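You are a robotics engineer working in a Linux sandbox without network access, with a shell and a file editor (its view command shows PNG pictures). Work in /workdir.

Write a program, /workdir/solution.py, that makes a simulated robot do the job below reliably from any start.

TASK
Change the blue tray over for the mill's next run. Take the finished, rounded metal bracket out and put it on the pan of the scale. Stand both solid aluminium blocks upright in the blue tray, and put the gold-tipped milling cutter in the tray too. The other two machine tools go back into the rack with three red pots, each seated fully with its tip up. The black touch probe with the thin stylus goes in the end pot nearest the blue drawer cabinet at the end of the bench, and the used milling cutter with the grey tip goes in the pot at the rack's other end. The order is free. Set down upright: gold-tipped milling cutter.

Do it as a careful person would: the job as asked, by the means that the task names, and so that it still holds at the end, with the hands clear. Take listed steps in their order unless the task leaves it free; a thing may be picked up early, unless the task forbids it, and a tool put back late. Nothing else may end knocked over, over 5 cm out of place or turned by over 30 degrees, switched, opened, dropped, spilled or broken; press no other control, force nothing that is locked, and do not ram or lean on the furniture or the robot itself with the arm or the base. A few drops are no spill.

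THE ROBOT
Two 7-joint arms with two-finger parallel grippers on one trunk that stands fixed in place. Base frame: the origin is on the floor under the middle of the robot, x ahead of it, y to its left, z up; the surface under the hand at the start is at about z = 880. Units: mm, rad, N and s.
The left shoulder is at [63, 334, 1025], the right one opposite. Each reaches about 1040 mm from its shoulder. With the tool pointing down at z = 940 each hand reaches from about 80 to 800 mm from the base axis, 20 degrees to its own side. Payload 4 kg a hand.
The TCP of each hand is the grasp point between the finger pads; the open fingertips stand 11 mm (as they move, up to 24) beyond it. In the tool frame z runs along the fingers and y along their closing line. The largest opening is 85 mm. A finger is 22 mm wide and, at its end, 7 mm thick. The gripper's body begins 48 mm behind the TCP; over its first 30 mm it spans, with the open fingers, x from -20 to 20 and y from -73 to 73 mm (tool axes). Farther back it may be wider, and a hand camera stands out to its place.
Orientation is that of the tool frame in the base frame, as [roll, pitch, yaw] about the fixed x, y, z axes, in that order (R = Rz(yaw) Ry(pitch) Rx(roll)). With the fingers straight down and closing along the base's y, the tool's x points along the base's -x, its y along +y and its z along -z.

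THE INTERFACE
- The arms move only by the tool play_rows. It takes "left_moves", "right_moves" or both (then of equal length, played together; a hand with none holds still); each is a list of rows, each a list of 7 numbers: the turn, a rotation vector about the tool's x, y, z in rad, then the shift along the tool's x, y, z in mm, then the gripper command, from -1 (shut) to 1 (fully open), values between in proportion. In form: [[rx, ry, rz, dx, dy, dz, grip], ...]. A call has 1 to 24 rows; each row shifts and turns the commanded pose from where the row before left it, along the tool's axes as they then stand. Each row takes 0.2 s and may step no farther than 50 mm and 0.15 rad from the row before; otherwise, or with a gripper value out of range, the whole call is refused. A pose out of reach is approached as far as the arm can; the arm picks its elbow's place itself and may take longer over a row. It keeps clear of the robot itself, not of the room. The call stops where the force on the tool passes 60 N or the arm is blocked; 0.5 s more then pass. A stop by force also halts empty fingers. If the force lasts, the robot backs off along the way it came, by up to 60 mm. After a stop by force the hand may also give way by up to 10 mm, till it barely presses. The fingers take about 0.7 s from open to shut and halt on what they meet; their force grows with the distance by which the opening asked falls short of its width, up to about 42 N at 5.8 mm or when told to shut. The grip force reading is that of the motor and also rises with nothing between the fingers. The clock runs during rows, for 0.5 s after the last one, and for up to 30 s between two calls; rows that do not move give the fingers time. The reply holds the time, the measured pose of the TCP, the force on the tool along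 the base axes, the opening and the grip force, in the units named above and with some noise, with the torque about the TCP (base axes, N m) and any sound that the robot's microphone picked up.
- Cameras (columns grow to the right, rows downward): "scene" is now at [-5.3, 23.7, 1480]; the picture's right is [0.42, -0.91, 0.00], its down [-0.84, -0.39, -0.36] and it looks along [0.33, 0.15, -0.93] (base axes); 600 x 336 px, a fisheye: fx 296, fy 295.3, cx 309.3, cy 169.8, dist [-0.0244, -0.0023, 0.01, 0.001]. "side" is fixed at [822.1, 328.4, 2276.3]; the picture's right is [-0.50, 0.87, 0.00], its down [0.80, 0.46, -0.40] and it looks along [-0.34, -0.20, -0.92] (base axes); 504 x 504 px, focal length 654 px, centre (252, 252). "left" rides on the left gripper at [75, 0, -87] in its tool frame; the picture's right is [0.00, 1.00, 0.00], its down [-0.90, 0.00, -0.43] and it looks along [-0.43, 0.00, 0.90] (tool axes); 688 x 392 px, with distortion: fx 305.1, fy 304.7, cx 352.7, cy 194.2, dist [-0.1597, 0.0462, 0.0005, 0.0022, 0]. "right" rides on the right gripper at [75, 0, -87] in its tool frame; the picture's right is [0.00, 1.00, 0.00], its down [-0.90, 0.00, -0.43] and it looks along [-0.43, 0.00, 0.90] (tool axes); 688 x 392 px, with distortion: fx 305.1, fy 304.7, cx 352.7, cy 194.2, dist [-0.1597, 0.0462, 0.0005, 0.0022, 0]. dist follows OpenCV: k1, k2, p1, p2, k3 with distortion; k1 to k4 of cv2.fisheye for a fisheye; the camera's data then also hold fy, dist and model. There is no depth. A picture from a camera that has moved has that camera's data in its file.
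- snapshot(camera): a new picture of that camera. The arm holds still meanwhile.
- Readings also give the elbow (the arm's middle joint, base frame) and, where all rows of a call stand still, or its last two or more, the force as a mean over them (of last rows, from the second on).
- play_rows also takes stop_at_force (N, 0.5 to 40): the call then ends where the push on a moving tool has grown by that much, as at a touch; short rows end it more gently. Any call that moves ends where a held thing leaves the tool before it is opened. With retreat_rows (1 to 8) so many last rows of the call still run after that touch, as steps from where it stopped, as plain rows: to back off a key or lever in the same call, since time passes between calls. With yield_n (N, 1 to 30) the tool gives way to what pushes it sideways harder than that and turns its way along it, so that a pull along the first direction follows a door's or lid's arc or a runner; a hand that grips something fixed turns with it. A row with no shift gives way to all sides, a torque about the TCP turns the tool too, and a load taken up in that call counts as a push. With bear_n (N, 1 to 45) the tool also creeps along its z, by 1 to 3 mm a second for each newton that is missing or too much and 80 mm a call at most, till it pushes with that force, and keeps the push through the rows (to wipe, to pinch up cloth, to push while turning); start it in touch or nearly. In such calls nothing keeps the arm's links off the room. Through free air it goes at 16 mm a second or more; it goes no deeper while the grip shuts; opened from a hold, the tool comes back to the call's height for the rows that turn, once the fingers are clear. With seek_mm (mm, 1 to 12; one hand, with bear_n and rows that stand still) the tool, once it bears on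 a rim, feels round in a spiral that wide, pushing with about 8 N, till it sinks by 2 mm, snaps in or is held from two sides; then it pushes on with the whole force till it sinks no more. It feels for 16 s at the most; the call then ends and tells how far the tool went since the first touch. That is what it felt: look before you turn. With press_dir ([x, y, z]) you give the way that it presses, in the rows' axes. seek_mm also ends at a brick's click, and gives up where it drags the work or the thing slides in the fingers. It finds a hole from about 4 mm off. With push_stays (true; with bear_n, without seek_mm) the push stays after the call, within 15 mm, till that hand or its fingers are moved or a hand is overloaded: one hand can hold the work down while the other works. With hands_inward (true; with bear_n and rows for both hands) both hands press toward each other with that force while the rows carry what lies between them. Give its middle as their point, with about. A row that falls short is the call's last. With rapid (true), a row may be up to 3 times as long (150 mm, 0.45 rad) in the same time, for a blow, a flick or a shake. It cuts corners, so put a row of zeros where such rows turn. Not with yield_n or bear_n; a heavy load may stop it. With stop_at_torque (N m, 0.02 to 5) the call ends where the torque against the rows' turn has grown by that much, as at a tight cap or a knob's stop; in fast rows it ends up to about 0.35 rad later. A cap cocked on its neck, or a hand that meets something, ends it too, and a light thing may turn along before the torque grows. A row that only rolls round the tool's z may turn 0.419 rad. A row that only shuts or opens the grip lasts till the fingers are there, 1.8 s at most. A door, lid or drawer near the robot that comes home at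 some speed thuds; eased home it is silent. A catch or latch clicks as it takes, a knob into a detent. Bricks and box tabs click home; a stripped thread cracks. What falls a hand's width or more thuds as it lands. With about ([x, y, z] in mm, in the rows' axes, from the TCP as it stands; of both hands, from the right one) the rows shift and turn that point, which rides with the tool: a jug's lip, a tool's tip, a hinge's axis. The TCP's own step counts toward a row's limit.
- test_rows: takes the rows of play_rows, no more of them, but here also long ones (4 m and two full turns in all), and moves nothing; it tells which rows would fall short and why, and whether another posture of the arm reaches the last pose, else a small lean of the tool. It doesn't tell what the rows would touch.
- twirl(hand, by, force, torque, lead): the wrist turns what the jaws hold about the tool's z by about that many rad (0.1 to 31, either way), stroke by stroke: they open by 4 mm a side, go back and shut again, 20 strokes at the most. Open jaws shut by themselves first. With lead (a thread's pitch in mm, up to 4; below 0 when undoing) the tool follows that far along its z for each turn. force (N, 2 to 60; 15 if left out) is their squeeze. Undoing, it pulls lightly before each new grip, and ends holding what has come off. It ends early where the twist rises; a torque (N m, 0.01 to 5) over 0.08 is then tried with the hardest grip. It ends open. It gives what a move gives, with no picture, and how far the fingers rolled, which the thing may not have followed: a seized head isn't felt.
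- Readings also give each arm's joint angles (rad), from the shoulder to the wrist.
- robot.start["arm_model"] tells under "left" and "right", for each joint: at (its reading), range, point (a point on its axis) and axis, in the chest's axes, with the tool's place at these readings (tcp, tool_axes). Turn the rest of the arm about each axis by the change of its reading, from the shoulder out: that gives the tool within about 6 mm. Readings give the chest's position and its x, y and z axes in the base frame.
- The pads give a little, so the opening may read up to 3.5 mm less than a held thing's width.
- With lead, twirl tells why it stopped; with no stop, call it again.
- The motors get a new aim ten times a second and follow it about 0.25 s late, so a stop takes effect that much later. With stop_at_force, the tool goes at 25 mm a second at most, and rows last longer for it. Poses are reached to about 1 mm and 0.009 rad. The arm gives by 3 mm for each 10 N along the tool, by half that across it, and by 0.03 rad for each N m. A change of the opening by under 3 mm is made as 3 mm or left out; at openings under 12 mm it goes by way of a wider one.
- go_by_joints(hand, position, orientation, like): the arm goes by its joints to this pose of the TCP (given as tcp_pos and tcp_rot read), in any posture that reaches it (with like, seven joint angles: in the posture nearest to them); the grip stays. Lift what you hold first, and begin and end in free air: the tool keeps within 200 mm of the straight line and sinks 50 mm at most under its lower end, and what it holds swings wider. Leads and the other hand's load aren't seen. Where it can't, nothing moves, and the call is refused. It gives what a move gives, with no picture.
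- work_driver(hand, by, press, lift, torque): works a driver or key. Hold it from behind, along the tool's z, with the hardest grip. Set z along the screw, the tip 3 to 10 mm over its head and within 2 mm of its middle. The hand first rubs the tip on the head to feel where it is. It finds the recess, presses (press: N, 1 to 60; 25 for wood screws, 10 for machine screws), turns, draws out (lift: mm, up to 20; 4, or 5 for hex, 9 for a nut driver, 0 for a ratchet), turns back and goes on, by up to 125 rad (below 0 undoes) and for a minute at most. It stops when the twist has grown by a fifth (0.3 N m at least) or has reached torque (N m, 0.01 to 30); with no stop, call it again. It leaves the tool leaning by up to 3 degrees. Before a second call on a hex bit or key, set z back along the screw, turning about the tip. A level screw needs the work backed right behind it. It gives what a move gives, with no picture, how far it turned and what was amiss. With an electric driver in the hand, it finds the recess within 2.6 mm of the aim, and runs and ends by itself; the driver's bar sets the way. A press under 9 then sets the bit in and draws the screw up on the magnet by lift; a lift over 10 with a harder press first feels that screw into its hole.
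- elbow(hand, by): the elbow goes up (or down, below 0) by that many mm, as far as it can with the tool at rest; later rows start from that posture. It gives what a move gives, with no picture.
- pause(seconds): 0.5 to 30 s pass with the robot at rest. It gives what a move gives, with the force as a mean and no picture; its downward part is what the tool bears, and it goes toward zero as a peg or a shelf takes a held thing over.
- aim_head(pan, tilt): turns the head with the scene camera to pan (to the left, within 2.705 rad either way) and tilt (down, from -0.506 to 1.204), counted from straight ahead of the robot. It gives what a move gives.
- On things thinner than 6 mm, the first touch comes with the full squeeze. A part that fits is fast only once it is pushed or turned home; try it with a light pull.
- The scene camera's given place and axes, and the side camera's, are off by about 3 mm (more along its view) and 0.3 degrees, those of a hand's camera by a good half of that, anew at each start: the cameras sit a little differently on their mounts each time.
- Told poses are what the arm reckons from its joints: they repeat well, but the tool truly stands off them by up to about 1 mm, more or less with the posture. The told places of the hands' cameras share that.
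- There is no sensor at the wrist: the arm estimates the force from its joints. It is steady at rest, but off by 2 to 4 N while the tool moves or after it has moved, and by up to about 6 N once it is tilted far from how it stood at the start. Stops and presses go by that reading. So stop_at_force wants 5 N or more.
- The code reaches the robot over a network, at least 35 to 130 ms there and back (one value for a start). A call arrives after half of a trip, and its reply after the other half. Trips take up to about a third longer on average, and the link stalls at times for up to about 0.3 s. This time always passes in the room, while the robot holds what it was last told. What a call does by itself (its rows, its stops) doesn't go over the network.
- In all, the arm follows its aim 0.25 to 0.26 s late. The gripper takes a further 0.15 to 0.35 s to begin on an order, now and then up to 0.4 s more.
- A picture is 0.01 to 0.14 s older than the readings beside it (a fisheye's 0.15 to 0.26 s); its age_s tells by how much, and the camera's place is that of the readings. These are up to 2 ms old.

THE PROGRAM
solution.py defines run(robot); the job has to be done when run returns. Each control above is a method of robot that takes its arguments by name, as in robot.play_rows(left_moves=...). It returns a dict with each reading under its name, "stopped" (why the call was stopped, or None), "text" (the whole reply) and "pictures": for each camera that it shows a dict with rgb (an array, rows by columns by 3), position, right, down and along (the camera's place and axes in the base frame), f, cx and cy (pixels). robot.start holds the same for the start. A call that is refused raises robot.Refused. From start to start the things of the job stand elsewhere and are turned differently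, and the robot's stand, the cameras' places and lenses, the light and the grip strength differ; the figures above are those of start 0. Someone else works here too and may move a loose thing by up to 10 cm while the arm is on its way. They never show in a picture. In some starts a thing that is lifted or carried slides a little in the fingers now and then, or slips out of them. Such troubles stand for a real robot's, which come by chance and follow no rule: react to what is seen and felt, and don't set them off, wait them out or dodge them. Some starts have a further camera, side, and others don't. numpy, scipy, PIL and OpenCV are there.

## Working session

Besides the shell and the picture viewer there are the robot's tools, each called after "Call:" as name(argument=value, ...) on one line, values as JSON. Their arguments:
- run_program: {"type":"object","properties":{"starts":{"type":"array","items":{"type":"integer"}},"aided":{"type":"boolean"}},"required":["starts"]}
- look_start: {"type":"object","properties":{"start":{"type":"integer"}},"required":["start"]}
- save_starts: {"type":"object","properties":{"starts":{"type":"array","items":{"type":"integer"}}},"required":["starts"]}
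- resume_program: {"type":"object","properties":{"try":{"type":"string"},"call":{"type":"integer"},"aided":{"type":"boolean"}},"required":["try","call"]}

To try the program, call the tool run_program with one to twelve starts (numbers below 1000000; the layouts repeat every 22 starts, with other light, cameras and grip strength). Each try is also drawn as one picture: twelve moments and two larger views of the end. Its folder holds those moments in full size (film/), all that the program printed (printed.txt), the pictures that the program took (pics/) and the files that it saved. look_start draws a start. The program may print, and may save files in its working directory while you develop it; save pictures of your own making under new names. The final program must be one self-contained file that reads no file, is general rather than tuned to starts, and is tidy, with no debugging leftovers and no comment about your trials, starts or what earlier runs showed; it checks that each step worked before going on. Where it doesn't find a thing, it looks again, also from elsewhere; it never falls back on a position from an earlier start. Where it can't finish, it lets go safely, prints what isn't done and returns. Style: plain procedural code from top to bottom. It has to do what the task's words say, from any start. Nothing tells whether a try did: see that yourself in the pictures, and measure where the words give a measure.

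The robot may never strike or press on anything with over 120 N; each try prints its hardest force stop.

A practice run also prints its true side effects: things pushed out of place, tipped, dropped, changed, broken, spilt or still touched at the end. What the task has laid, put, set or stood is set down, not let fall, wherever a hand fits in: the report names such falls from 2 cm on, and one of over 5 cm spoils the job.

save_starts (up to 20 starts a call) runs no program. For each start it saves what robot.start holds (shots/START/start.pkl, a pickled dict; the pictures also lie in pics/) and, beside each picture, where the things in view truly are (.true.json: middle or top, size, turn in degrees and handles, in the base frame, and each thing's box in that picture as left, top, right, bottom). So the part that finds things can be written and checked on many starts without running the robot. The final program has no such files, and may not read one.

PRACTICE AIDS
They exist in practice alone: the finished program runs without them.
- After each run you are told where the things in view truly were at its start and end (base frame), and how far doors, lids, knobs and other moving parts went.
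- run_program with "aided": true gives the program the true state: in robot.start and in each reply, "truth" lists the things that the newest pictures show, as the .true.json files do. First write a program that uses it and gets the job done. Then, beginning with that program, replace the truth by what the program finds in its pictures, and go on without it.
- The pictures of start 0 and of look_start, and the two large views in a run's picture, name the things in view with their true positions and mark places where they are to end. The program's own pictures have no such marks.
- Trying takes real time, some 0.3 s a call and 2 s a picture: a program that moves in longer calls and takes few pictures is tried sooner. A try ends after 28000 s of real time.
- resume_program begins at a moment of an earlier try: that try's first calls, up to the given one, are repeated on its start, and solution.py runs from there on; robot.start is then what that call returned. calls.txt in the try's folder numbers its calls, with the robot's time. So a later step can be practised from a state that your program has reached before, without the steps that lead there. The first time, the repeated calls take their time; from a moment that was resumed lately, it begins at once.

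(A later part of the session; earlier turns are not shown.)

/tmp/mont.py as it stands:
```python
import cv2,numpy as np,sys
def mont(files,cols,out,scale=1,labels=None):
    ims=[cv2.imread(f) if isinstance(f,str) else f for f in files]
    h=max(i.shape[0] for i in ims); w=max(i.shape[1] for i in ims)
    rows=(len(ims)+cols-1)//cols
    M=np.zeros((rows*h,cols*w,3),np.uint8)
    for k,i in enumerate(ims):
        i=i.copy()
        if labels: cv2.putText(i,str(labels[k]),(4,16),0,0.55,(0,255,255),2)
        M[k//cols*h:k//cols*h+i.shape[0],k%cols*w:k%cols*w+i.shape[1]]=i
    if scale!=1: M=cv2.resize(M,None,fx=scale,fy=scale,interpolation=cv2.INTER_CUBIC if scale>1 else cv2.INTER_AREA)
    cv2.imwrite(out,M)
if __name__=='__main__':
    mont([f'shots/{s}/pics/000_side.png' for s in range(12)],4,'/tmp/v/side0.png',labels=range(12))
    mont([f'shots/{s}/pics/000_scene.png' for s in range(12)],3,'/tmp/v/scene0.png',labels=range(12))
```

```bash
cd /workdir/dev; cat p2_plan.py p2b_choose.py
```

```text
# ---------------------------------------------------------------- geometry

def turn_z(angle):
    return Rotation.from_rotvec(np.multiply.outer(angle, UP)).as_matrix()


def wrap(angle, period=2 * np.pi):
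    return (angle + period / 2) % period - period / 2


def hand_axes(heading, lean=0.0):
    """Tool axes with the fingers leaning from straight down toward the heading and the camera on that side."""
    return turn_z(heading) @ Rotation.from_rotvec([0, -lean, 0]).as_matrix() @ np.diag([1.0, -1.0, -1.0])


def make_thing(kind, x, y, z, yaw=0.0, tilt=0.0, roll=0.0):
    return {"kind": kind, "xy": np.array([x, y]), "z": z, "yaw": yaw, "pose": np.array([x, y, z, yaw, tilt, roll])}


def axes_of(poses):
    return Rotation.from_euler("ZYX", poses[..., 3:]).as_matrix()


def spot_on(thing, x, y=0.0):
    return thing["xy"] + turn_z(thing["yaw"])[:2, :2] @ [x, y]


def solids_of(things):
    """Upright rounded boxes, a row each: x, y, yaw, half length, half width, corner radius, bottom, top."""
    return np.array([(*spot_on(t, x, y), t["yaw"], hx, hy, corner, t["z"] + low, t["z"] + top)
                     for t in things for x, y, hx, hy, corner, low, top in BULK[t["kind"]]]).reshape(-1, 8)


def clutter_beside(things):
    """Two solids that stand for whatever is on the bench to the left and right of the job's things."""
    sideways = np.concatenate([skin(thing)[:, 1] for thing in things])
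    return np.array([(760, y, 0, 600, 500, 0, BENCH, CLUTTER_TOP) for y in (sideways.max() + 520, sideways.min() - 600)])


def flat_distance(points, solid):
    x, y, yaw, hx, hy, corner = solid[:6]
    dx, dy = points[..., 0] - x, points[..., 1] - y
    u = np.abs(dx * np.cos(yaw) + dy * np.sin(yaw)) - hx + corner
    v = np.abs(dy * np.cos(yaw) - dx * np.sin(yaw)) - hy + corner
    return np.hypot(np.maximum(u, 0), np.maximum(v, 0)) + np.minimum(np.maximum(u, v), 0) - corner


def distance(points, solids):
    nearest = np.full(points.shape[:-1], 500.0)
    for solid in solids:
        flat = flat_distance(points, solid)
        high = np.maximum(solid[6] - points[..., 2], points[..., 2] - solid[7])
        gap = np.hypot(np.maximum(flat, 0), np.maximum(high, 0)) + np.minimum(np.maximum(flat, high), 0)
        nearest = np.minimum(nearest, gap)
    return nearest


def skin(thing):
    """Points on the edges of a thing's bulk."""
    points = []
    for x, y, hx, hy, corner, low, top in BULK[thing["kind"]]:
        if corner:
            rim = [(hx * np.cos(a), hx * np.sin(a)) for a in np.arange(8) * np.pi / 4]
        else:
            rim = [(hx * u, hy * v) for u in (-1, -0.5, 0, 0.5, 1) for v in (-1, 1)] + [(hx, 0), (-hx, 0)]
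        points += [(*spot_on(thing, x + u, y + v), thing["z"] + z) for u, v in rim for z in (low, top)]
    return np.array(points)


# ---------------------------------------------------------------- arm model

def make_arm(start, hand):
    arm = {key: np.array(start["arm_model"][hand][key], float)
           for key in ("at", "range", "point", "axis", "tcp", "tool_axes")}
    arm["axis"] /= np.linalg.norm(arm["axis"], axis=1, keepdims=True)
    arm["cross"] = np.cross(np.eye(3), arm["axis"][:, None])
    arm["chest"] = np.array(start["chest position"], float)
    points, axes, tcp, tool = (part[0] for part in frames(arm, np.zeros((1, 7))))
    arm.update(shoulder=points[1], lengths=np.diff([*points[1::2, 2], tcp[2]]), signs=np.sign(axes[::2, 2]), rest=tool)
    return arm


def frames(arm, postures):
    """Joint points, joint axes, TCP and tool axes for each posture."""
    turn, shift = np.tile(np.eye(3), (len(postures), 1, 1)), arm["chest"]
    points, axes = [], []
    for angle, point, axis, cross in zip((postures - arm["at"]).T, arm["point"], arm["axis"], arm["cross"]):
        points.append(turn @ point + shift)
        axes.append(turn @ axis)
        angle = angle[:, None, None]
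        turn = turn @ (np.eye(3) + np.sin(angle) * cross + (1 - np.cos(angle)) * (cross @ cross))
        shift = points[-1] - turn @ point
    return np.stack(points, 1), np.stack(axes, 1), turn @ arm["tcp"] + shift, turn @ arm["tool_axes"].T


def settle(arm, postures, places, tools, rounds=2):
    """Least joint motion to the poses, as the arm makes it in rows. Gives the postures and the miss in mm."""
    for done in range(rounds + 1):
        points, axes, tcp, tool = frames(arm, postures)
        error = np.hstack([(places - tcp) / 300, np.cross(tool, tools, axis=1).sum(2) / 2])
        if done == rounds:
            return postures, np.linalg.norm(error, axis=1) * 300
        rates = np.concatenate([np.cross(axes, tcp[:, None] - points) / 300, axes], 2)
        pull = np.linalg.solve(rates.transpose(0, 2, 1) @ rates + 1e-3 * np.eye(6), error[..., None])
        postures = postures + np.clip((rates @ pull)[..., 0], -0.3, 0.3)


def joint_room(arm, postures):
    """How far the postures keep from the joints' ends and from a stretched elbow."""
    room = np.minimum(postures - arm["range"][:, 0], arm["range"][:, 1] - postures).min(-1)
    return np.minimum(room, postures[..., 3] - 0.3)


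def strain(arm, postures, weight):
    """The largest share of its holding torque that any joint needs with that weight in the hand."""
    points, axes, tcp, _ = frames(arm, postures)
    chain = np.concatenate([points, tcp[:, None]], 1)
    torques = np.zeros_like(postures)
    for first, last, share, newtons in LINK_WEIGHTS + [(5, 7, 1.0, weight)]:
        lever = (chain[:, first] + share * (chain[:, last] - chain[:, first]))[:, None] - points
        moment = newtons / 1000 * (lever[..., 0] * axes[..., 1] - lever[..., 1] * axes[..., 0])
        torques[:, :first + 2] += moment[:, :first + 2]
    return (np.abs(torques) / TORQUE_LIMITS).max(1)


def zyz(turns, flip):
    middle = flip * np.arccos(np.clip(turns[:, 2, 2], -1, 1))
    first = np.arctan2(flip * turns[:, 1, 2], flip * turns[:, 0, 2])
    return first, middle, np.arctan2(flip * turns[:, 2, 1], -flip * turns[:, 2, 0])


def postures_for(arm, places, tools, swivels=(-0.9, -0.6, -0.3, 0.0, 0.3, 0.6, 0.9)):
    """Postures that reach the poses, with the elbow swung from its top place. Gives the pose numbers and postures."""
    number, swivel, flip = (a.ravel() for a in np.meshgrid(np.arange(len(places)), swivels, (1, -1), indexing="ij"))
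    upper, fore, hand = arm["lengths"]
    reach = places[number] - hand * tools[number, :, 2] - arm["shoulder"]
    far = np.linalg.norm(reach, axis=1, keepdims=True)
    along = reach / far
    side = np.cross(UP, along)
    side /= np.linalg.norm(side, axis=1, keepdims=True) + 1e-9
    hinge = np.cos(swivel)[:, None] * side + np.sin(swivel)[:, None] * np.cross(along, side)
    rise = np.arccos(np.clip((upper ** 2 + far ** 2 - fore ** 2) / (2 * upper * far), -1, 1))
    bend = np.arccos(np.clip((far[:, 0] ** 2 - upper ** 2 - fore ** 2) / (2 * upper * fore), -1, 1))
    bone = np.cos(rise) * along + np.sin(rise) * np.cross(along, hinge)
    shoulder = np.stack([np.cross(hinge, bone), hinge, bone], 2)
    elbow = shoulder @ Rotation.from_rotvec(np.outer(bend, [0, 1, 0])).as_matrix()
    wrist = elbow.transpose(0, 2, 1) @ tools[number] @ arm["rest"].T
    postures = np.stack([*zyz(shoulder, flip), bend, *zyz(wrist, 1)], 1)
    postures[:, ::2] *= arm["signs"]
    postures, miss = settle(arm, postures, places[number], tools[number], 5)
    postures = wrap(postures)
    good = (miss < 0.5) & (joint_room(arm, postures) > 0.08)
    return number[good], postures[good]


def finger_balls(opening):
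    half, tip = opening / 2, 24 - 13 * (opening / 85) ** 3
    pads = [(x, half + 4, tip - back, 5) for x in (-7, 7) for back in (4, 18, 32)]
    balls = np.array(pads + [(0, half + 12, tip - 48, 17), (0, 0.6 * half + 28, tip - 70, 18)])
    return np.vstack([balls, balls * [1, -1, 1, 1]])


def link_balls(points):
    """Middles and radii of balls that cover the upper arm and the forearm."""
    middles = [points[:, 1] + t * (points[:, 3] - points[:, 1]) for t in np.linspace(0.25, 1, 6)]
    middles += [points[:, 3] + t * (points[:, 5] - points[:, 3]) for t in np.linspace(0.14, 1, 7)]
    return np.stack(middles, 1), np.array([52.0] * 5 + [62.0] + [50.0] * 6 + [56.0])


def carried(tcp, tool, points):
    return tcp[:, None] + points[..., :3] @ tool.transpose(0, 2, 1)


def arm_solids(arm, posture):
    points, _, tcp, tool = frames(arm, np.array([posture], float))
    links, radii = link_balls(points)
    balls = [*zip(links[0], radii), (arm["shoulder"], 65), (arm["shoulder"] - 90 * UP, 60)]
    balls += [(tcp[0] - back * tool[0, :, 2], radius) for back, radius in ((30, 65), (120, 90), (220, 45))]
    return np.array([(x, y, 0, r, r, r, z - r, z + r) for (x, y, z), r in balls])


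def clearance(arm, postures, solids, opening=85.0, target=()):
    """Free space round the arm in each posture. The fingers may touch the target, the rest may come near it."""
    points, _, tcp, tool = frames(arm, postures)
    links, radii = link_balls(points)
    gap = (np.minimum(distance(links, solids), links[..., 2] - BENCH - 60) - radii).min(1)
    body, fingers = carried(tcp, tool, HAND_BALLS), finger_balls(opening)
    gap = np.minimum(gap, (np.minimum(distance(body, solids), distance(body, target) + 25) - HAND_BALLS[:, 3]).min(1))
    return np.minimum(gap, (distance(carried(tcp, tool, fingers), solids) - fingers[:, 3]).min(1) + 6)


# ---------------------------------------------------------------- planning

def sweep(arm, postures, places, tools, shift, turn, steps, solids, opening=85.0, target=(), load=None, weight=0.0):
    """Follow a straight shift and a turn (a rotation vector). Gives the end postures and the least margin in mm."""
    margin = np.full(len(postures), 100.0)
    for share in np.arange(1, steps + 1) / steps:
        place, tool = places + share * shift, Rotation.from_rotvec(share * turn).as_matrix() @ tools
        postures, miss = settle(arm, postures, place, tool)
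        margin = np.minimum(margin, clearance(arm, postures, solids, opening, target))
        margin = np.minimum(margin, np.where(miss < 2, 200 * (joint_room(arm, postures) - 0.04), -100.0))
        spare = 1 - strain(arm, postures, weight)
        margin = np.minimum(margin, np.where(spare > -0.008, LEAST_MARGIN + 200 * spare, -100.0))
        if load is not None:
            margin = np.minimum(margin, distance(carried(place, tool, load), solids).min(1) + 8)
    return postures, margin


def grips_on(thing):
    """Poses of the hand that hold the thing, with the cost of each."""
    headings = np.arange(12) * np.pi / 6 if thing["kind"] in TOOLS else thing["yaw"] + np.array([0, np.pi])
    grips = [([*spot_on(thing, x), thing["z"] + z], hand_axes(heading, lean), cost)
             for lean, x, z, cost in GRIPS[thing["kind"]] for heading in headings]
    return [np.array(part) for part in zip(*grips)]


def carry_level(thing, route, solids):
    """The lowest height for the thing's foot that passes over all low things beside the route."""
    line = np.vstack([np.linspace(a, b, 20) for a, b in zip(route, route[1:])])
    radius = 32 if thing["kind"] in TOOLS else 74
    tops = [s[7] for s in solids if s[7] < CLUTTER_TOP and flat_distance(line, s).min() < radius + 20]
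    return max(tops + [BENCH]) + HEADROOM


def routes_to(thing, goal, solids):
    """Ways to the goal, a row each: corner x, y, goal x, y, carrying height, goal z, turn about the vertical, cost."""
    middle, ahead = (thing["xy"] + goal["xy"]) / 2, goal["xy"] - thing["xy"]
    aside = np.array([-ahead[1], ahead[0]]) / max(np.linalg.norm(ahead), 1)
    turns = wrap(goal["yaw"] - thing["yaw"], goal["period"]) + goal["period"] * np.arange(-8, 9)
    routes = []
    for bow in (0, -110, 110):
        corner = middle + bow * aside
        level = max(carry_level(thing, [thing["xy"], corner, goal["xy"]], solids), goal["z"] + HEADROOM)
        cost = goal["cost"] + abs(bow) / 30 + (level - BENCH) / 40
        routes += [(*corner, *goal["xy"], level, goal["z"], turn, cost + 1.5 * abs(turn))
                   for turn in turns if abs(turn) < 3.3]
    return routes


def carry_margins(arm, postures, places, tools, ways, turns, thing, solids, least):
    """End posture and least margin of each carry: up, over by two legs with half the turn in each, down, away."""
    margins, alive, ends = np.full(len(postures), 30.0), np.arange(len(postures)), postures.copy()
    loads = (skin(thing) - places[:, None]) @ tools
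    for leg, steps in enumerate((3, 10, 10, 3, 3)):
        across = leg in (1, 2)
        turn, opening = turns[alive] / 2 * across, min(WIDTH[thing["kind"]] + RELEASE * (leg > 2), 85)
        ends[alive], margin = sweep(arm, ends[alive], places, tools, ways[alive, leg] - places, np.outer(turn, UP),
                                    steps, solids, opening, load=loads[alive] if across else None,
                                    weight=WEIGHT[thing["kind"]] * (leg < 4))
        margins[alive] = np.minimum(margins[alive], margin)
        good = margin > least
        if not good.any():
            break
        alive, tools = alive[good], (turn_z(turn) @ tools)[good]
        places = ways[alive, leg]
    return ends, margins


def best_carry(arm, postures, places, tools, costs, thing, goals, solids, least=LEAST_MARGIN):
    """Try the routes from each gripping posture, the cheapest first. Gives the best one, or None."""
    routes = np.array([route for goal in goals for route in routes_to(thing, goal, solids)])
    number, route = (a.ravel() for a in np.meshgrid(np.arange(len(postures)), np.arange(len(routes)), indexing="ij"))
    route, place, tool = routes[route], places[number], tools[number]
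    feet = [np.c_[np.tile(thing["xy"], (len(route), 1)), route[:, 4]],
            route[:, [0, 1, 4]], route[:, [2, 3, 4]], route[:, [2, 3, 5]]]
    turns = [turn_z(share * route[:, 6]) for share in (0, 0.5, 1, 1)]
    offset = (place - thing["pose"][:3])[..., None]
    ways = np.stack([foot + (turn @ offset)[..., 0] for foot, turn in zip(feet, turns)], 1)
    pointing = np.stack([(turn @ tool)[..., 2] for turn in turns], 1)
    span = np.linalg.norm(ways - arm["lengths"][2] * pointing - arm["shoulder"], axis=2)
    ways = np.concatenate([ways, ways[:, 3:] - STANDOFF * pointing[:, 3:]], 1)
    cost = costs[number] + route[:, 7]
    order = np.flatnonzero((span.max(1) < arm["lengths"][:2].sum() - 10) & (span.min(1) > 245))
    order, best = order[np.argsort(cost[order])], None
    for first in range(0, min(len(order), 12000), 400):
        some = order[first:first + 400]
        if best and (best["merit"] > 30 - cost[some[0]] or first >= 4000):
            break
        ends, margins = carry_margins(arm, postures[number[some]], place[some], tool[some], ways[some],
                                      route[some, 6], thing, solids, least)
        for i, end, margin in zip(some, ends, margins):
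            if margin > least and (not best or margin - cost[i] > best["merit"]):
                best = {"number": number[i], "route": route[i], "end": end, "merit": margin - cost[i]}
    return best


def plan_transfer(arm, thing, goals, solids):
    """The best way for one arm to take the thing to one of the goals, or None."""
    places, tools, costs = grips_on(thing)
    back = STANDOFF * tools[:, :, 2]
    grip, above = postures_for(arm, places - back, tools)
    if not len(grip):
        return None
    holding, margin = sweep(arm, above, (places - back)[grip], tools[grip], back[grip], np.zeros(3), 4, solids,
                            target=solids_of([thing]))
    good = margin > LEAST_MARGIN
    if not good.any():
        return None
    grip, above, holding = grip[good], above[good], holding[good]
    costs = costs[grip] + np.maximum(30 - margin[good], 0) + np.abs(above[:, [2, 4]]).sum(1)
    carry = best_carry(arm, holding, places[grip], tools[grip], costs, thing, goals, solids)
    return carry and dict(carry, grip=grip[carry["number"]], start=above[carry["number"]])


def joint_paths_margin(arm, paths, solids, opening, steps=14):
    """The least clearance of each path; a path is a row of postures with straight joint motion between them."""
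    shares = (np.arange(1, steps + 1) / steps)[:, None]
    samples = paths[:, :-1, None] + shares * np.diff(paths, axis=1)[:, :, None]
    samples = samples.reshape(-1, 7)
    height = frames(arm, samples)[2][:, 2] - (BENCH + 110)
    return np.minimum(clearance(arm, samples, solids, opening), height).reshape(len(paths), -1).min(1)


def plan_joint_path(arm, start, end, solids):
    """Postures that lead the open, empty hand from start to end with room to spare, or None."""
    wanted = min(45.0, *(clearance(arm, np.array([start, end]), solids) - 2))
    direct = np.array([[start, end]])
    if joint_paths_margin(arm, direct, solids, 85.0, 40)[0] >= wanted:
        return direct[0]
    random, best = np.random.default_rng(0), (min(LEAST_MARGIN, wanted), None)
    for shares in ([0.5], [0.3, 0.7], [0.15, 0.5, 0.85]):
        vias = start + np.outer(shares, end - start) + random.normal(size=(300, len(shares), 7)) * VIA_SPREAD
        vias[..., 3] -= 0.2
        vias[..., 5] += 0.2
        vias = np.clip(vias, arm["range"][:, 0] + 0.1, arm["range"][:, 1] - 0.1)
        paths = np.concatenate([np.tile(start, (300, 1, 1)), vias, np.tile(end, (300, 1, 1))], 1)
        margins = np.minimum(joint_paths_margin(arm, paths, solids, 85.0), wanted)
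        pick = np.argmax(margins - 2 * np.abs(np.diff(paths, axis=1))[..., :6].sum((1, 2)))
        if margins[pick] >= best[0]:
            best = (margins[pick], paths[pick])
        if best[0] >= wanted - 5 and best[1] is not None:
            break
    return best[1]


# ---------------------------------------------------------------- choosing what to move, and where

def obstacles(hand, without=None):
    other = HANDS[hand == "left"]
    things = [thing for name, thing in world.items() if name != without]
    return np.vstack([solids_of(things), HEAD_MAST, clutter_beside(world.values()),
                      arm_solids(arms[other], posture_of(other))])


def local_to(host, points):
    return (points[..., :2] - host["xy"]) @ turn_z(host["yaw"])[:2, :2]


def is_home(name):
    if name not in world or abs(world[name]["pose"][4]) > 0.2:
        return False
    thing = world[name]
    host, z, spots = HOMES[thing["kind"]]
    if host not in world or abs(thing["z"] - z) > 7:
        return False
    if host == "rack":
        return np.linalg.norm(local_to(world[host], thing["xy"]) - spots[0][:2]) < 12
    return bool((np.abs(local_to(world[host], skin(thing))) < (PAN_HALF if host == "scale" else TRAY_HALF)).all())


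def has_room(name, goal):
    """Whether the thing would keep clear of the other loose things at the goal."""
    there = make_thing(world[name]["kind"], *goal["xy"], goal["z"], goal["yaw"])
    others = [world[other] for other in ORDER if other in world and other != name]
    return all(min(distance(skin(there), solids_of([other])).min(),
                   distance(skin(other), solids_of([there])).min()) > 8 for other in others)


def home_goals(name):
    kind = world[name]["kind"]
    host, z, spots = HOMES[kind]
    goals = [{"xy": spot_on(world[host], u, v), "z": z, "yaw": world[host]["yaw"] + np.pi / 2, "cost": cost,
              "period": np.pi if kind == "block" else np.pi / 6} for u, v, cost in spots]
    if kind == "block" and not any(is_home(block) for block in BLOCKS):
        for goal in goals:
            goal["cost"] += 10 * (goal["xy"][1] > world[host]["xy"][1])
    return [goal for goal in goals if has_room(name, goal)]


def bench_goals(name):
    """Spots on the open bench between rack, tray and scale, those that both arms reach best first."""
    kind, rack = world[name]["kind"], world["rack"]["xy"]
    spots = np.mgrid[rack[0] + 10:world["tray"]["xy"][0] + 60:40, rack[1] - 100:world["scale"]["xy"][1]:40]
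    spots = spots.reshape(2, -1).T
    solids = solids_of([thing for other, thing in world.items() if other != name])
    room = np.min([flat_distance(spots, solid) for solid in solids], 0) - (32 if kind in TOOLS else 74)
    room[(np.abs(local_to(world["tray"], spots)) < TRAY_HALF).all(1)] = 0
    costs = np.linalg.norm(spots - [400, 0], axis=1) / 25 + np.maximum(45 - room, 0) / 4
    return [{"xy": spots[i], "z": BENCH, "yaw": 0.0, "period": np.pi / 6, "cost": costs[i]}
            for i in np.argsort(costs) if room[i] > 12]


def best_transfer(name, thing, goals):
    """The best way for either arm to take the thing to one of the goals, or None."""
    plans = {hand: plan_transfer(arms[hand], thing, goals, obstacles(hand, name)) for hand in HANDS}
    plans = [dict(plan, name=name, hand=hand) for hand, plan in plans.items() if plan]
    return max(plans, key=lambda plan: plan["merit"], default=None)


def best_relay(name):
    """A transfer to a spot on the bench from which the thing can be taken home, or None."""
    thing, homes, tried, relays = world[name], home_goals(name), [], []
    for goal in bench_goals(name):
        if len(tried) == 6 or len(relays) >= 2:
            break
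        if any(np.linalg.norm(goal["xy"] - xy) < 70 for xy in tried):
            continue
        tried.append(goal["xy"])
        for yaw in [0.0] if thing["kind"] in TOOLS else np.arange(4) * np.pi / 4:
            onward = best_transfer(name, make_thing(thing["kind"], *goal["xy"], BENCH, yaw), homes)
            stop = dict(goal, yaw=yaw, period=goal["period"] if thing["kind"] in TOOLS else np.pi, cost=0)
            first = onward and best_transfer(name, thing, [stop])
            if first:
                relays.append(dict(first, merit=min(first["merit"], onward["merit"]) - 12))
    return max(relays, key=lambda plan: plan["merit"], default=None)


def choose_transfer(names):
    """The first of the things that can go home with room to spare, or else the best of the other ways."""
    plans = []
    for way in (lambda name: best_transfer(name, world[name], home_goals(name)), best_relay):
        for name in names:
            plan = way(name) if home_goals(name) else None
            plans += [plan] if plan else []
            if plan and plan["merit"] > FAIR_MERIT:
                return plan
    return max(plans, key=lambda plan: plan["merit"], default=None)


def support_at(xy):
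    """The height at which a thing would stand at each of these places."""
    z = np.full(xy.shape[:-1], BENCH)
    if "scale" in world:
        z[(np.abs(local_to(world["scale"], xy)) < PAN_HALF).all(-1)] = PAN
    if "tray" in world:
        z[(np.abs(local_to(world["tray"], xy)) < TRAY_HALF).all(-1)] = TRAY_FLOOR
    if "rack" in world:
        z[(np.abs(local_to(world["rack"], xy)) < (POT_PITCH + 30, 30)).all(-1)] = POT_FLOOR
    return z


def stood(thing):
    return make_thing(thing["kind"], *thing["xy"], support_at(thing["xy"][None])[0], thing["yaw"])
```

```bash
cd /workdir/dev; cat p3_truth.py p4_move.py p5_job.py
```

```text
def sense(robot, camera, tag, only=None):
    reply = robot.snapshot(camera=camera)
    record(tag, camera, reply)
    seen = set()
    for name, t in true_world(reply['truth']).items():
        if name in world and name not in ('scale', 'rack') and np.linalg.norm(world[name]['xy'] - t['xy']) > 6:
            log('   !! moved', tag, name, world[name]['pose'][:4], t['pose'][:5])
        if abs(t['pose'][4]) > 0.05: log('   !! tilt', tag, name, t['pose'][:5])
        if only in (None, name):
            yaw = t['yaw']
            if name in world and name != 'bracket':
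                yaw = world[name]['yaw'] + (0 if name in TOOLS else wrap(yaw - world[name]['yaw'], np.pi))
            world[name] = make_thing(t['kind'], *t['pose'][:3], yaw, t['pose'][4] * (t['pose'][4] > 0.2))
            seen.add(name)
    return seen


def first_look(robot):
    command(robot.aim_head, pan=0.6, tilt=0.9)
    sense(robot, 'scene', 'first')
    world.update({k: v for k, v in true_world(robot.start['truth']).items() if k not in world and k not in BLOCKS})
    command(robot.aim_head, pan=-1.1, tilt=0.6)
    sense(robot, 'scene', 'right')
    command(robot.aim_head, pan=1.1, tilt=0.6)
    sense(robot, 'scene', 'left')
    command(robot.aim_head, pan=0.1, tilt=0.9)


def survey(robot):
    sense(robot, 'scene', 'survey')
    for name in [n for n in world if world[n]['pose'][4] > 0.2]:
        log('   !! TOPPLED', name); del world[name]


def look_closely(robot, hand, name):
    sense(robot, hand, 'close ' + name, name)
    return world[name]['pose'][4] < 0.2


def look_at_load(robot, hand, name):
    before = world[name]
    sense(robot, hand, 'load ' + name, name)
    d = world[name]['pose'][:3] - before['pose'][:3]
    if np.linalg.norm(d) > 3: log('   !! slid', name, d)
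    else: world[name] = before


# ---------------------------------------------------------------- moving

def command(control, **arguments):
    now.update(control(**arguments))
    return now["stopped"]


def pose_of(hand):
    return np.array(now[hand + "_tcp_pos"], float), Rotation.from_euler("xyz", now[hand + "_tcp_rot"]).as_matrix()


def posture_of(hand):
    return np.array(now[hand + "_joint angles"], float)


def glide(robot, hand, place, tool=None, step=30.0, **stops):
    """Go straight to the pose, easing in and out. Gives the reason if the move was stopped."""
    start, axes = pose_of(hand)
    shift = place - start
    turn = np.zeros(3) if tool is None else Rotation.from_matrix(axes.T @ tool).as_rotvec()
    length = max(np.linalg.norm(shift) / step, np.linalg.norm(turn) / 0.12, 1.0)
    calls = int(np.ceil(length / 20))
    count = int(np.ceil(length / calls)) + (0 if stops or length < 1.5 else 2)
    weights = np.minimum(np.minimum(np.arange(1, count + 1), np.arange(count, 0, -1)), 1 if stops else 3)
    weights = weights / weights.sum() / calls
    for _ in range(calls):
        rows = []
        for weight in weights:
            rows.append([*(weight * turn).tolist(), *(weight * shift @ axes).tolist(), grip_order[hand]])
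            axes = axes @ Rotation.from_rotvec(weight * turn).as_matrix()
        if command(robot.play_rows, **{hand + "_moves": rows}, **stops):
            return now["stopped"]
    return None


def set_opening(robot, hand, opening):
    grip_order[hand] = float(np.clip(opening / 42.5 - 1, -1, 1))
    command(robot.play_rows, **{hand + "_moves": [[0, 0, 0, 0, 0, 0, grip_order[hand]]] * 3})
    return now[hand + "_gripper_width"]


def go_by_joints(robot, hand, end, solids):
    """Take the empty hand to the posture on a clear path, in pieces short enough to stay near a straight line."""
    arm = arms[hand]
    path = plan_joint_path(arm, posture_of(hand), end, solids)
    if path is None:
        return False
    for a, b in zip(path, path[1:]):
        pieces = int(np.ceil(np.abs(b - a)[:6].max() / 0.7))
        postures = np.linspace(a, b, max(pieces, 1) + 1)[1:]
        for posture, place, tool in zip(postures, *frames(arm, postures)[2:]):
            try:
                if command(robot.go_by_joints, hand=hand, position=place.tolist(), like=posture.tolist(),
                           orientation=Rotation.from_matrix(tool).as_euler("xyz").tolist()):
                    return False
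            except robot.Refused as refusal:
                print("A move was refused:", refusal)
                return False
    return True


def park(robot, hand):
    """Take the hand to its side of the robot, out of the head camera's view of the bench."""
    side = 1 if hand == "left" else -1
    rest = postures_for(arms[hand], np.array([[110.0, side * 600, 1230]]), hand_axes(side * 1.4)[None], (0,))[1][0]
    return np.abs(posture_of(hand) - rest).max() < 0.1 or go_by_joints(robot, hand, rest, obstacles(hand))


def margin_of_move(hand, place, tool, solids, **details):
    start, axes = pose_of(hand)
    turn = Rotation.from_matrix(tool @ axes.T).as_rotvec()
    return sweep(arms[hand], posture_of(hand)[None], start[None], axes[None], place - start, turn, 6, solids,
                 **details)[1][0]


def move_load(robot, hand, name, foot, yaw, **how):
    """Bring the held thing upright to that place and turn, and keep its entry in the world up to date."""
    place, tool = pose_of(hand)
    offset, axes = (world[name]["pose"][:3] - place) @ tool, tool.T @ axes_of(world[name]["pose"])
    tool = turn_z(yaw) @ axes.T
    stopped = glide(robot, hand, foot - tool @ offset, tool, **how)
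    place, tool = pose_of(hand)
    world[name] = make_thing(world[name]["kind"], *(place + tool @ offset),
                             *Rotation.from_matrix(tool @ axes).as_euler("ZYX"))
    st(hand, 'move')  # DEV
    return stopped


def holds(hand, name):
    return abs(now[hand + "_gripper_width"] - WIDTH[world[name]["kind"]]) < 6


# ---------------------------------------------------------------- the steps of a transfer

def shift_between(before, after):
    return np.linalg.norm(skin(before) - skin(after), axis=1).max()


def reach_for(robot, plan):
    """Bring the open fingers round the thing, looking before and after the last stretch."""
    name, hand, planned = plan["name"], plan["hand"], world[plan["name"]]
    if not go_by_joints(robot, hand, plan["start"], obstacles(hand)):
        return False
    for _ in range(3):
        if not look_closely(robot, hand, name) or shift_between(planned, world[name]) > 25:
            return False
        aimed = world[name]
        place, tool = (part[plan["grip"]] for part in grips_on(aimed)[:2])
        if glide(robot, hand, place - STANDOFF * tool[:, 2], tool):
            return False
        if margin_of_move(hand, place, tool, obstacles(hand, name), target=solids_of([aimed])) < 0:
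            return False
        touched = glide(robot, hand, place, tool, step=5, stop_at_force=10) or glide(robot, hand, place, tool)
        st(hand, 'down')  # DEV
        if not touched and look_closely(robot, hand, name) and shift_between(aimed, world[name]) < 5:
            return True
        glide(robot, hand, place - STANDOFF * tool[:, 2], tool, step=15)
    return False


def plan_carry(hand, name, goals):
    place, tool = pose_of(hand)
    carry = goals and best_carry(arms[hand], posture_of(hand)[None], place[None], tool[None], np.zeros(1),
                                 world[name], goals, obstacles(hand, name), least=0)
    return carry["route"] if carry else None


def carry(robot, hand, name, route):
    """Lift the thing and take it along the route till it hangs over the goal."""
    yaw = world[name]["yaw"]
    if move_load(robot, hand, name, np.r_[world[name]["xy"], route[4]], yaw, step=15) or not holds(hand, name):
        return False
    look_at_load(robot, hand, name)
    for xy, turn in ((route[:2], route[6] / 2), (route[2:4], route[6])):
        if move_load(robot, hand, name, np.r_[xy, route[4]], yaw + turn) or not holds(hand, name):
            return False
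    return True


def lower_by_touch(robot, hand, name, foot, yaw):
    """Lower the thing till something bears it. Gives how far its foot then is above the goal."""
    for _ in range(3):
        before = world[name]["z"]
        move_load(robot, hand, name, foot - 25 * UP, yaw, step=2.5, stop_at_force=7)
        if world[name]["z"] < foot[2] + 3 or before - world[name]["z"] < 2 or not holds(hand, name):
            break
    return world[name]["z"] - foot[2]


def feel_for_pot(robot, hand, name):
    """Let the tool, which bears on the rim of its pot, find the hole."""
    place, tool = pose_of(hand)
    command(robot.play_rows, **{hand + "_moves": [[0, 0, 0, 0, 0, 0, grip_order[hand]]] * 3},
            bear_n=10, seek_mm=6, press_dir=(-UP @ tool).tolist())
    st(hand, 'seek')  # DEV
    pose = world[name]["pose"]
    world[name] = make_thing(world[name]["kind"], *(pose[:3] + pose_of(hand)[0] - place), *pose[3:])


def set_down(robot, hand, name, foot):
    """Stand the thing, which hangs over its goal, there. Where it meets something too soon it is lifted again."""
    yaw, hanging, into_pot = world[name]["yaw"], world[name]["z"], foot[2] == POT_FLOOR
    near = np.r_[foot[:2], min(hanging, (POT_RIM if into_pot else foot[2]) + 20)]
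    for attempt in range(3):
        look_at_load(robot, hand, name)
        for _ in range(2):
            move_load(robot, hand, name, near, yaw, step=15)
        if not holds(hand, name):
            return False
        short = lower_by_touch(robot, hand, name, foot, yaw)
        if short > 20 and into_pot and attempt and holds(hand, name):
            feel_for_pot(robot, hand, name)
            short = lower_by_touch(robot, hand, name, np.r_[world[name]["xy"], foot[2]], yaw)
        if short < 20 or not holds(hand, name):
            return holds(hand, name)
        move_load(robot, hand, name, np.r_[world[name]["xy"], hanging], yaw, step=10)
    return False


def deliver(robot, hand, name, route):
    """Carry the thing along the route and stand it at the end, following the tray if that has been moved."""
    for _ in range(3):
        if route is None or not carry(robot, hand, name, route):
            return False
        foot = route[[2, 3, 5]]
        if foot[2] == TRAY_FLOOR:
            before = world["tray"]
            look_closely(robot, hand, "tray")
            if shift_between(before, world["tray"]) > 15:
                route = plan_carry(hand, name, home_goals(name))
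                continue
            foot[:2] = spot_on(world["tray"], *local_to(before, foot))
        return set_down(robot, hand, name, foot)
    return False


def let_go(robot, hand, name):
    """Open the fingers and draw the hand back along them."""
    set_opening(robot, hand, WIDTH[world[name]["kind"]] + RELEASE)
    st(hand, 'open')  # DEV
    place, tool = pose_of(hand)
    glide(robot, hand, place - STANDOFF * tool[:, 2], step=20)
    set_opening(robot, hand, 85)


def transfer(robot, plan):
    """Move one thing as planned. What cannot be delivered is stood on the open bench."""
    name, hand, route = plan["name"], plan["hand"], plan["route"]
    if route[5] == POT_FLOOR:
        if not (go_by_joints(robot, hand, plan["end"], obstacles(hand)) and look_closely(robot, hand, "rack")):
            return
        route[2:4] = spot_on(world["rack"], *HOMES[name][2][0][:2])
    if not reach_for(robot, plan):
        return
    set_opening(robot, hand, 0)
    st(hand, 'shut')  # DEV
    if name in TOOLS:
        across = pose_of(hand)[1][:, 1]
        world[name] = make_thing(name, *world[name]["pose"][:3], np.arctan2(across[0], -across[1]))
    goal = {"xy": route[2:4], "z": route[5], "yaw": world[name]["yaw"] + route[6], "period": 2 * np.pi, "cost": 0}
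    start, route = world[name], plan_carry(hand, name, [goal])
    if route is not None and holds(hand, name) and not deliver(robot, hand, name, route) and holds(hand, name):
        back = dict(goal, xy=start["xy"], z=start["z"], yaw=start["yaw"], cost=30)
        if not deliver(robot, hand, name, plan_carry(hand, name, bench_goals(name)[:20] + [back])):
            lower_by_touch(robot, hand, name, np.r_[world[name]["xy"], BENCH], world[name]["yaw"])
    let_go(robot, hand, name)
    world[name] = stood(world[name])
    look_closely(robot, hand, name)


def run(robot):
    now.update(robot.start)
    arms.update({hand: make_arm(robot.start, hand) for hand in HANDS})
    first_look(robot)
    for _ in range(MOST_TRANSFERS):
        for hand in HANDS:
            park(robot, hand)
        survey(robot)
        left = [name for name in ORDER if not is_home(name) and name in world]
        plan = choose_transfer([name for name in left if name != "gold" or not {"bracket", *BLOCKS} & set(left)])
        if not plan:
            break
        log('==', plan['name'], plan['hand'], 'lean', GRIPS[world[plan['name']]['kind']][plan['grip'] // (12 if plan['name'] in TOOLS else 2)][0], plan['route'], 'merit %.0f' % plan['merit'])  # DEV
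        transfer(robot, plan)
    left = [name for name in ORDER if not is_home(name)]
    print("Not done: " + ", ".join(left) if left else "The tray is changed over.")
```

```bash
cd /workdir/dev; cat p3a_looks.py p3b_see.py; cat /tmp/dd.py; cat /tmp/v1.py
```

```text
# ---------------------------------------------------------------- what the things look like

EDGE, GREY, BLUE, RED, GOLD, DARK, WOOD = 0, 2, 3, 4, 5, 6, 7


def marks(points, look, weight, tangents=UP, normals=0.0):
    """Marks on a thing, a row each: point, edge direction, normal if it shows only as an outline, look, weight."""
    rows = np.zeros((len(points), 11))
    rows[:, :3], rows[:, 3:6], rows[:, 6:9], rows[:, 9], rows[:, 10] = points, tangents, normals, look, weight
    rows[:, 10] /= len(points)
    return rows


def lines(corners, weight, count=6):
    """Edges that join the corners."""
    corners, shares = np.array(corners, float), (np.arange(count)[:, None] + 0.5) / count
    sides = np.diff(corners, axis=0)
    points = corners[:-1, None] + shares * sides[:, None]
    return marks(points.reshape(-1, 3), EDGE, weight, np.repeat(sides, count, 0))


def frame(hx, hy, z, weight, count=6, x=0.0):
    return lines([(x + hx, hy, z), (x - hx, hy, z), (x - hx, -hy, z), (x + hx, -hy, z), (x + hx, hy, z)], weight, count)


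def sheet(xs, ys, zs, look, weight):
    return marks(list(product(xs, ys, zs)), look, weight)


def spokes(count):
    return turn_z(np.arange(count) * 2 * np.pi / count)[..., 0]


def ring(radius, z, look, weight, count=24, x=0.0):
    return marks(radius * spokes(count) + [x, 0, z], look, weight, np.cross(UP, spokes(count)))


def flank(radius, low, top, weight):
    """The outline of an upright cylinder."""
    normals = np.tile(spokes(24), (4, 1))
    return marks(radius * normals + np.outer(np.repeat(np.linspace(low, top, 4), 24), UP), EDGE, 12 * weight, UP, normals)


def arch(x, weight):
    """An end of the bracket's half round body."""
    out = spokes(24)[2:11, [2, 0, 1]]
    return marks(30 * out + [x, 0, 22], EDGE, weight, np.cross([1, 0, 0], out))


HOLDER_LOOKS = [ring(20, 95, EDGE, 3, 32), ring(31.5, 53, EDGE, 3, 32), ring(31.5, 32, EDGE, 1), flank(21, 66, 90, 1),
                flank(31.5, 35, 50, 0.4), ring(26.5, 57, GREY, 2, 12)]
CUTTER_LOOKS = HOLDER_LOOKS + [ring(6.5, 142, EDGE, 1.5, 16), flank(7, 102, 136, 1), ring(14, 95, GREY, 1.5, 12),
                               ring(14, 95, DARK, -0.7, 12)]
LOOKS = {kind: np.vstack(parts) for kind, parts in {
    "gold": CUTTER_LOOKS + [ring(3, 142, GOLD, 0.8, 4), ring(7, 125, GOLD, 1.2, 8)],
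    "used": CUTTER_LOOKS + [ring(3, 142, GOLD, -0.5, 4), ring(7, 125, GOLD, -0.8, 8)],
    "probe": HOLDER_LOOKS + [ring(16, 120, EDGE, 2.5), flank(16, 99, 116, 0.6), ring(10, 120, DARK, 1, 8),
                             ring(16, 107, DARK, 1.5, 8), ring(3, 153, EDGE, 0.5, 8), ring(1, 156, RED, 0.3, 3)],
    "block": [frame(65, 35, 100, 6, 8), frame(65, 35, 0, 1.5), sheet((-55, -20, 20, 55), (-26, 0, 26), [100], GREY, 3),
              sheet((-45, 0, 45), (-35, 35), (40, 80), GREY, -1), sheet((-65, 65), (-20, 20), (40, 80), GREY, -0.6),
              *(lines([(x, y, 0), (x, y, 100)], 0.4, 4) for x in (-65, 65) for y in (-35, 35))],
    "bracket": [frame(64, 33.5, 22, 4, 8), arch(-60, 1), arch(60, 1),
                *(lines([(-39, y, 52), (27, y, 89)], 0.8, 8) for y in (-8, 8)),
                *(lines([(27, y, 89), (34, y, 96), (48, y, 96), (59, y, 84)], 0.4, 2) for y in (-8, 8)),
                lines([(-39, -8, 52), (-39, 8, 52)], 0.3, 3), lines([(27, -8, 89), (27, 8, 89)], 0.3, 3),
                sheet((-50, -20, 10, 40), (-13, 13), [49], GREY, 2),
                marks([(-25, 0, 60), (-5, 0, 71), (15, 0, 82), (41, 0, 97)], GREY, 1.5)],
    "tray": [frame(154.5, 104.5, 60, 4, 10), frame(147, 96.5, 60, 2, 10), frame(144, 93, 6, 1),
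             sheet((-150.5, 150.5), (-80, -27, 27, 80), [60], BLUE, 1.5),
             sheet((-130, -65, 0, 65, 130), (-100.5, 100.5), [60], BLUE, 1.5),
             sheet((-120, -85, 85, 120), (-70, 0, 70), [4], BLUE, 1),
             sheet((-175, 175), (-80, 0, 80), [0], BLUE, -1), sheet((-110, 0, 110), (-125, 125), [0], BLUE, -1)],
    "rack": [frame(189.5, 49.5, 10, 1.5, 8), sheet((-172, -60, 60, 172), (-30, 30), [10], DARK, 1),
             *(ring(radius, 45, look, weight, x=x) for x in (-POT_PITCH, 0, POT_PITCH)
               for radius, look, weight in ((36.5, EDGE, 1), (24.5, EDGE, 1.5), (30.5, RED, 1)))],
    "scale": [frame(113, 154, 104.5, 5, 10), frame(18, 88, 419, 2, x=-140),
              lines([(-160, 88, 412), (-160, 88, 318), (-160, -88, 318), (-160, -88, 412)], 1.5),
              *(lines([(-156, y, 20), (-156, y, 300)], 0.6) for y in (-18, 18)),
              sheet((-95, 0, 95), (-135, -45, 45, 135), [105], GREY, 2),
              sheet([-160], (-65, 0, 65), (335, 395), GREY, 1), sheet([-156], [0], (60, 140, 220), GREY, 0.5),
              sheet([-215], (-130, -60, 60, 130), [0], GREY, -1), sheet((-80, 0, 80), [-200], [0], GREY, -1)],
}.items()}


# ---------------------------------------------------------------- fitting things to a picture

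def soft(values, edge, width):
    return np.clip((values - edge) / width, -1, 1)


def make_view(picture):
    """The camera's data with maps of the picture: two for the direction of edges, then one for each colour."""
    view = dict(picture, axes=np.array([picture["right"], picture["down"], picture["along"]], float).T, maps={})
    smooth = cv2.GaussianBlur(picture["rgb"].astype(np.float32), (0, 0), 0.7)
    across, down = (cv2.Sobel(np.log(smooth + 40), -1, dx, 1 - dx) / 8 for dx in (1, 0))
    xx, yy, xy = (across ** 2).sum(2), (down ** 2).sum(2), (across * down).sum(2)
    strength = cv2.dilate(xx + yy, np.ones((5, 5))) + 0.03 ** 2
    red, green, blue = np.moveaxis(np.log(smooth + 8), 2, 0)
    warmth, redness = red - blue, red - green
    not_red = -soft(redness, 0.55, 0.1)
    view["maps"][0] = np.dstack([
        (xx - yy) / strength, 2 * xy / strength, -soft(np.abs(warmth), 0.24, 0.08), -soft(warmth, -0.35, 0.1), -not_red,
        np.minimum(soft(green - blue, 0.55, 0.12), not_red), -soft(smooth.max(2), 70, 20),
        np.minimum(-soft(np.abs(warmth - 0.55), 0.33, 0.06), not_red)]).astype(np.float32)
    return view


def blurred_maps(view, pixels):
    """The maps blurred by about so many pixels, with the edges kept at their strength."""
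    level = int(np.clip(np.round(np.log2(pixels) + 1), 0, 4))
    if level not in view["maps"]:
        sigma = 2.0 ** (level - 1)
        view["maps"][level] = cv2.GaussianBlur(view["maps"][0], (0, 0), sigma)
        view["maps"][level][..., :2] *= np.hypot(1, sigma)
    return view["maps"][level]


def project(view, points):
    """Columns and rows of the points in the picture; far outside it for those that the lens does not take in."""
    x, y, z = np.moveaxis((points - view["position"]) @ view["axes"], -1, 0).astype(np.float32)
    ahead = np.maximum(z, 1)
    x, y, k = x / ahead, y / ahead, view["dist"]
    square = x * x + y * y + 1e-12
    if view.get("model") == "fisheye":
        angle = np.arctan(np.sqrt(square))
        scale = np.polyval(np.float32([*k[3::-1], 1]), angle * angle) * angle / np.sqrt(square)
        x, y = x * scale, y * scale
    else:
        scale = np.where(square < 3.5, np.polyval(np.float32([k[4], k[1], k[0], 1]), np.minimum(square, 3.5)), 10)
        x, y = (x * scale + 2 * k[2] * x * y + k[3] * (square + 2 * x * x),
                y * scale + 2 * k[3] * x * y + k[2] * (square + 2 * y * y))
    return np.where(z > 1, view["f"] * x + view["cx"], -100), view["fy"] * y + view["cy"]


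def hidden(points, eye, solids):
    """Whether the line from each point to the eye passes through one of the solids."""
    x, y, yaw, hx, hy, corner, low, top = solids.T
    turns, half = turn_z(yaw), np.c_[hx, hy, (top - low) / 2][:, None] - 0.8
    start = (points - np.c_[x, y, (low + top) / 2][:, None]) @ turns
    way = (eye - points) @ turns + 1e-9
    near, far = (-half - start) / way, (half - start) / way
    enter, leave = np.maximum(np.minimum(near, far).max(2), 0), np.minimum(np.maximum(near, far).min(2), 1)
    nearest = np.clip(-(start * way)[..., :2].sum(2) / (way ** 2)[..., :2].sum(2), enter, leave)
    off_axis = np.linalg.norm((start + nearest[..., None] * way)[..., :2], axis=2)
    return ((enter < leave) & ((corner < hx)[:, None] | (off_axis < half[..., 0]))).any(0)


def expected_marks(view, kind, pose, blockers):
    """The marks that show at that pose, their weights for each map, and their share of all that face the camera."""
    rows, axes = LOOKS[kind], axes_of(pose)
    eye = (view["position"] - pose[:3]) @ axes
    sight = eye - rows[:, :3]
    rows = rows[np.abs((sight * rows[:, 6:9]).sum(1)) < np.sin(np.pi / 24) * np.linalg.norm(sight[:, :2], axis=1)]
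    rows = rows[~hidden(rows[:, :3], eye, solids_of([make_thing(kind, 0, 0, 0)]))]
    points, facing = rows[:, :3] @ axes.T + pose[:3], np.abs(rows[:, 10]).sum()
    column, row = project(view, points)
    ahead = project(view, points + rows[:, 3:6] @ axes.T / np.linalg.norm(rows[:, 3:6], axis=1, keepdims=True))
    double = 2 * np.arctan2(ahead[0] - column, row - ahead[1])
    weights = np.eye(8)[rows[:, 9].astype(int)]
    weights[:, :2] = weights[:, :1] * np.c_[np.cos(double), np.sin(double)]
    height, width = view["rgb"].shape[:2]
    shows = (column > 2) & (column < width - 3) & (row > 2) & (row < height - 3) & ~hidden(points, view["position"], blockers)
    seen = np.abs(rows[shows, 10]).sum()
    return rows[shows, :3], (weights * rows[:, 10:])[shows] / (0.75 * seen + 0.25 * facing), seen / facing


def agreement(view, kind, poses, blockers, coarseness):
    """How well the picture shows the thing at each of the poses, which lie near each other, and the share in view."""
    middle = poses.mean(0)
    points, weights, share = expected_marks(view, kind, middle, blockers)
    if not len(points):
        return np.full(len(poses), -1.0), 0.0
    column, row = project(view, points @ axes_of(poses).transpose(0, 2, 1) + poses[:, None, :3])
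    far = np.linalg.norm(points.mean(0) + middle[:3] - view["position"])
    maps = blurred_maps(view, 0.5 * coarseness * view["f"] / far + 0.01)
    values = cv2.remap(maps, column.astype(np.float32), row.astype(np.float32), cv2.INTER_LINEAR)
    return values.reshape(len(poses), -1) @ weights.ravel().astype(np.float32), share


def refine(view, kind, pose, steps, blockers, coarseness):
    """Improve the pose by ever smaller multiples of the steps. Gives the thing, with its score and share in view."""
    moves = np.array(list(product((0, -1, 1), repeat=len(steps)))) @ steps
    for size in (0.7, 0.5, 0.5, 0.3, 0.3, 0.2, 0.12, 0.12, 0.06, 0.03):
        poses = pose + size * moves
        pose = poses[np.argmax(agreement(view, kind, poses, blockers, size * coarseness)[0])]
    score, share = agreement(view, kind, pose[None], blockers, 0)
    return dict(make_thing(kind, *pose), score=score[0], share=share)


def best_fit(view, kind, groups, steps, blockers, coarseness, tries):
    """Refine the best poses of the most promising groups, and give the best of them."""
    scores = [agreement(view, kind, poses, blockers, coarseness)[0] for poses in groups]
    order = np.argsort([-score.max() for score in scores])[:tries]
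    fits = [refine(view, kind, groups[i][scores[i].argmax()], steps, blockers, coarseness) for i in order]
    return max(fits, key=lambda fit: fit["score"], default={"score": -1.0, "share": 0.0})


def blockers_of(view, name):
    """Everything but that thing which may hide a part of it."""
    solids = [solids_of([thing for other, thing in world.items() if other != name])]
    for hand in HANDS:
        place, tool = pose_of(hand)
        balls = np.vstack([HAND_BALLS, finger_balls(now[hand + "_gripper_width"])])
        links, radii = link_balls(frames(arms[hand], posture_of(hand)[None])[0])
        balls = np.vstack([np.c_[balls[:, :3] @ tool.T + place, balls[:, 3]], np.c_[links[0], radii]])
        balls = balls[np.linalg.norm(balls[:, :3] - view["position"], axis=1) > balls[:, 3] + 25]
        solids.append([(x, y, 0, r, r, r, z - 0.8 * r, z + 0.8 * r) for x, y, z, r in balls])
    return np.vstack(solids)


def search(view, name, low, high, yaw, turn, step, tries=4):
    """The best fit of the thing, standing between the corners low and high and turned up to turn from yaw."""
    kind = "block" if name in BLOCKS else name
    size = np.hypot(*BULK[kind][0][2:4])
    count = 0 if kind in TOOLS else np.ceil(turn * size / step / 1.6)
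    yaws = yaw + np.arange(-count, count + 1) * turn / max(count, 1)
    spots = np.mgrid[low[0]:high[0] + 1:step, low[1]:high[1] + 1:step].reshape(2, -1).T
    for other in set(ORDER) & set(world) - {name} if name in ORDER else ():
        spots = spots[np.linalg.norm(spots - world[other]["xy"], axis=1) > 55]
    feet = np.c_[spots, support_at(spots) if name in ORDER else np.full(len(spots), BENCH)]
    tiles = (spots - low) // (12 * step) @ [1, 100] + 1e4 * feet[:, 2]
    groups = [np.c_[feet[tiles == tile], np.tile([yaw, 0, 0], ((tiles == tile).sum(), 1))]
              for tile in np.unique(tiles) for yaw in yaws]
    steps = step * np.diag([1, 1, 1, 1 / size, 0, 0])[[0, 1] if kind in TOOLS else [0, 1, 3]]
    return best_fit(view, kind, groups, steps, blockers_of(view, name), step, tries)
import pickle,sys,cv2,numpy as np,glob
sys.path.insert(0,'/tmp'); sys.path.insert(0,'/workdir/dev')
from mont import mont
def data(run):
    D=pickle.load(open(run+'/data.pkl','rb'))
    for d in D: d['run']=run.split('/')[-1]
    return D
def rgb(d): return cv2.imdecode(d['pic']['png'],1)
def bgr(d): return rgb(d)[:,:,::-1].copy()
exec(''.join(open(f'/workdir/dev/{f}.py').read() for f in('p1_head','p0_dev','p2_plan','p2b_choose','p3a_looks','p3b_see','p4_move')))
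def pic(d):
    c=dict(d['pic']); c['rgb']=rgb(d)
    for k in('position','right','down','along'): c[k]=np.array(c[k],float)
    return c
def tworld(d):
    world.clear(); world.update(d['world']); return true_world(d['truth'])
def alldata(pat='runs/01[12]_*'):
    return [d for r in sorted(glob.glob('/workdir/'+pat)) for d in data(r)]
_st=pickle.load(open('/workdir/shots/0/start.pkl','rb'))
for h in HANDS: arms[h]=make_arm(_st,h)
def setup(d):
    """world = truth (with remembered things), now = readings; gives the view"""
    W=tworld(d); world.update(W); now.update(d['now']); return make_view(pic(d)),W
def overlay(view,name,t,im=None,k=2):
    if im is None: im=cv2.resize(view['rgb'][:,:,::-1],None,fx=k,fy=k,interpolation=cv2.INTER_CUBIC)
    P,w,sh=expected_marks(view,t['kind'],t['pose'],blockers_of(view,name))
    c,r=project(view,P@axes_of(t['pose']).T+t['pose'][:3])
    for a,b,x in zip(c,r,w): cv2.circle(im,(int((a+.5)*k),int((b+.5)*k)),1,(0,255,0) if x[:2].any() else (255,0,255) if x.sum()>0 else (0,255,255),-1)
    return im
import sys; sys.path.insert(0,'/tmp')
from dd import *
import collections,time
R=collections.defaultdict(list)
for d in alldata():
    if d['tag'] not in('survey',) and not d['tag'].startswith('close'): continue
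    if d['tag']=='survey' and d['now']['time']>130: continue
    view,W=setup(d)
    for n in (W if d['tag']=='survey' else [d['tag'][6:]]):
        if n not in W or W[n]['pose'][4]>.1: continue
        t=W[n]; t0=time.time(); r=14 if d['tag']=='survey' else 8
        f=search(view,n,t['xy']-r+1,t['xy']+r,t['yaw'],.1,6 if d['tag']=='survey' else 4,2)
        e=f['pose']-t['pose']; e[3]*=57*(n not in TOOLS)
        R[d['cam']=='scene',t['kind']].append([f['score'],f['share'],*e[:2],e[3],time.time()-t0,d['run'],d['now']['time']])
for k in sorted(R):
    v=np.array([r[:6] for r in R[k]]); w=R[k][v[:,0].argmin()]; w2=R[k][np.hypot(v[:,2],v[:,3]).argmax()]
    print(k,len(v),'score',np.percentile(v[:,0],[0,5,50]),'share',v[:,1].min().round(2),'mean',v[:,2:5].mean(0),'sd',v[:,2:5].std(0),'max',np.abs(v[:,2:5]).max(0),'t %.2f'%v[:,5].mean(),w[6:],w2[6:])
```

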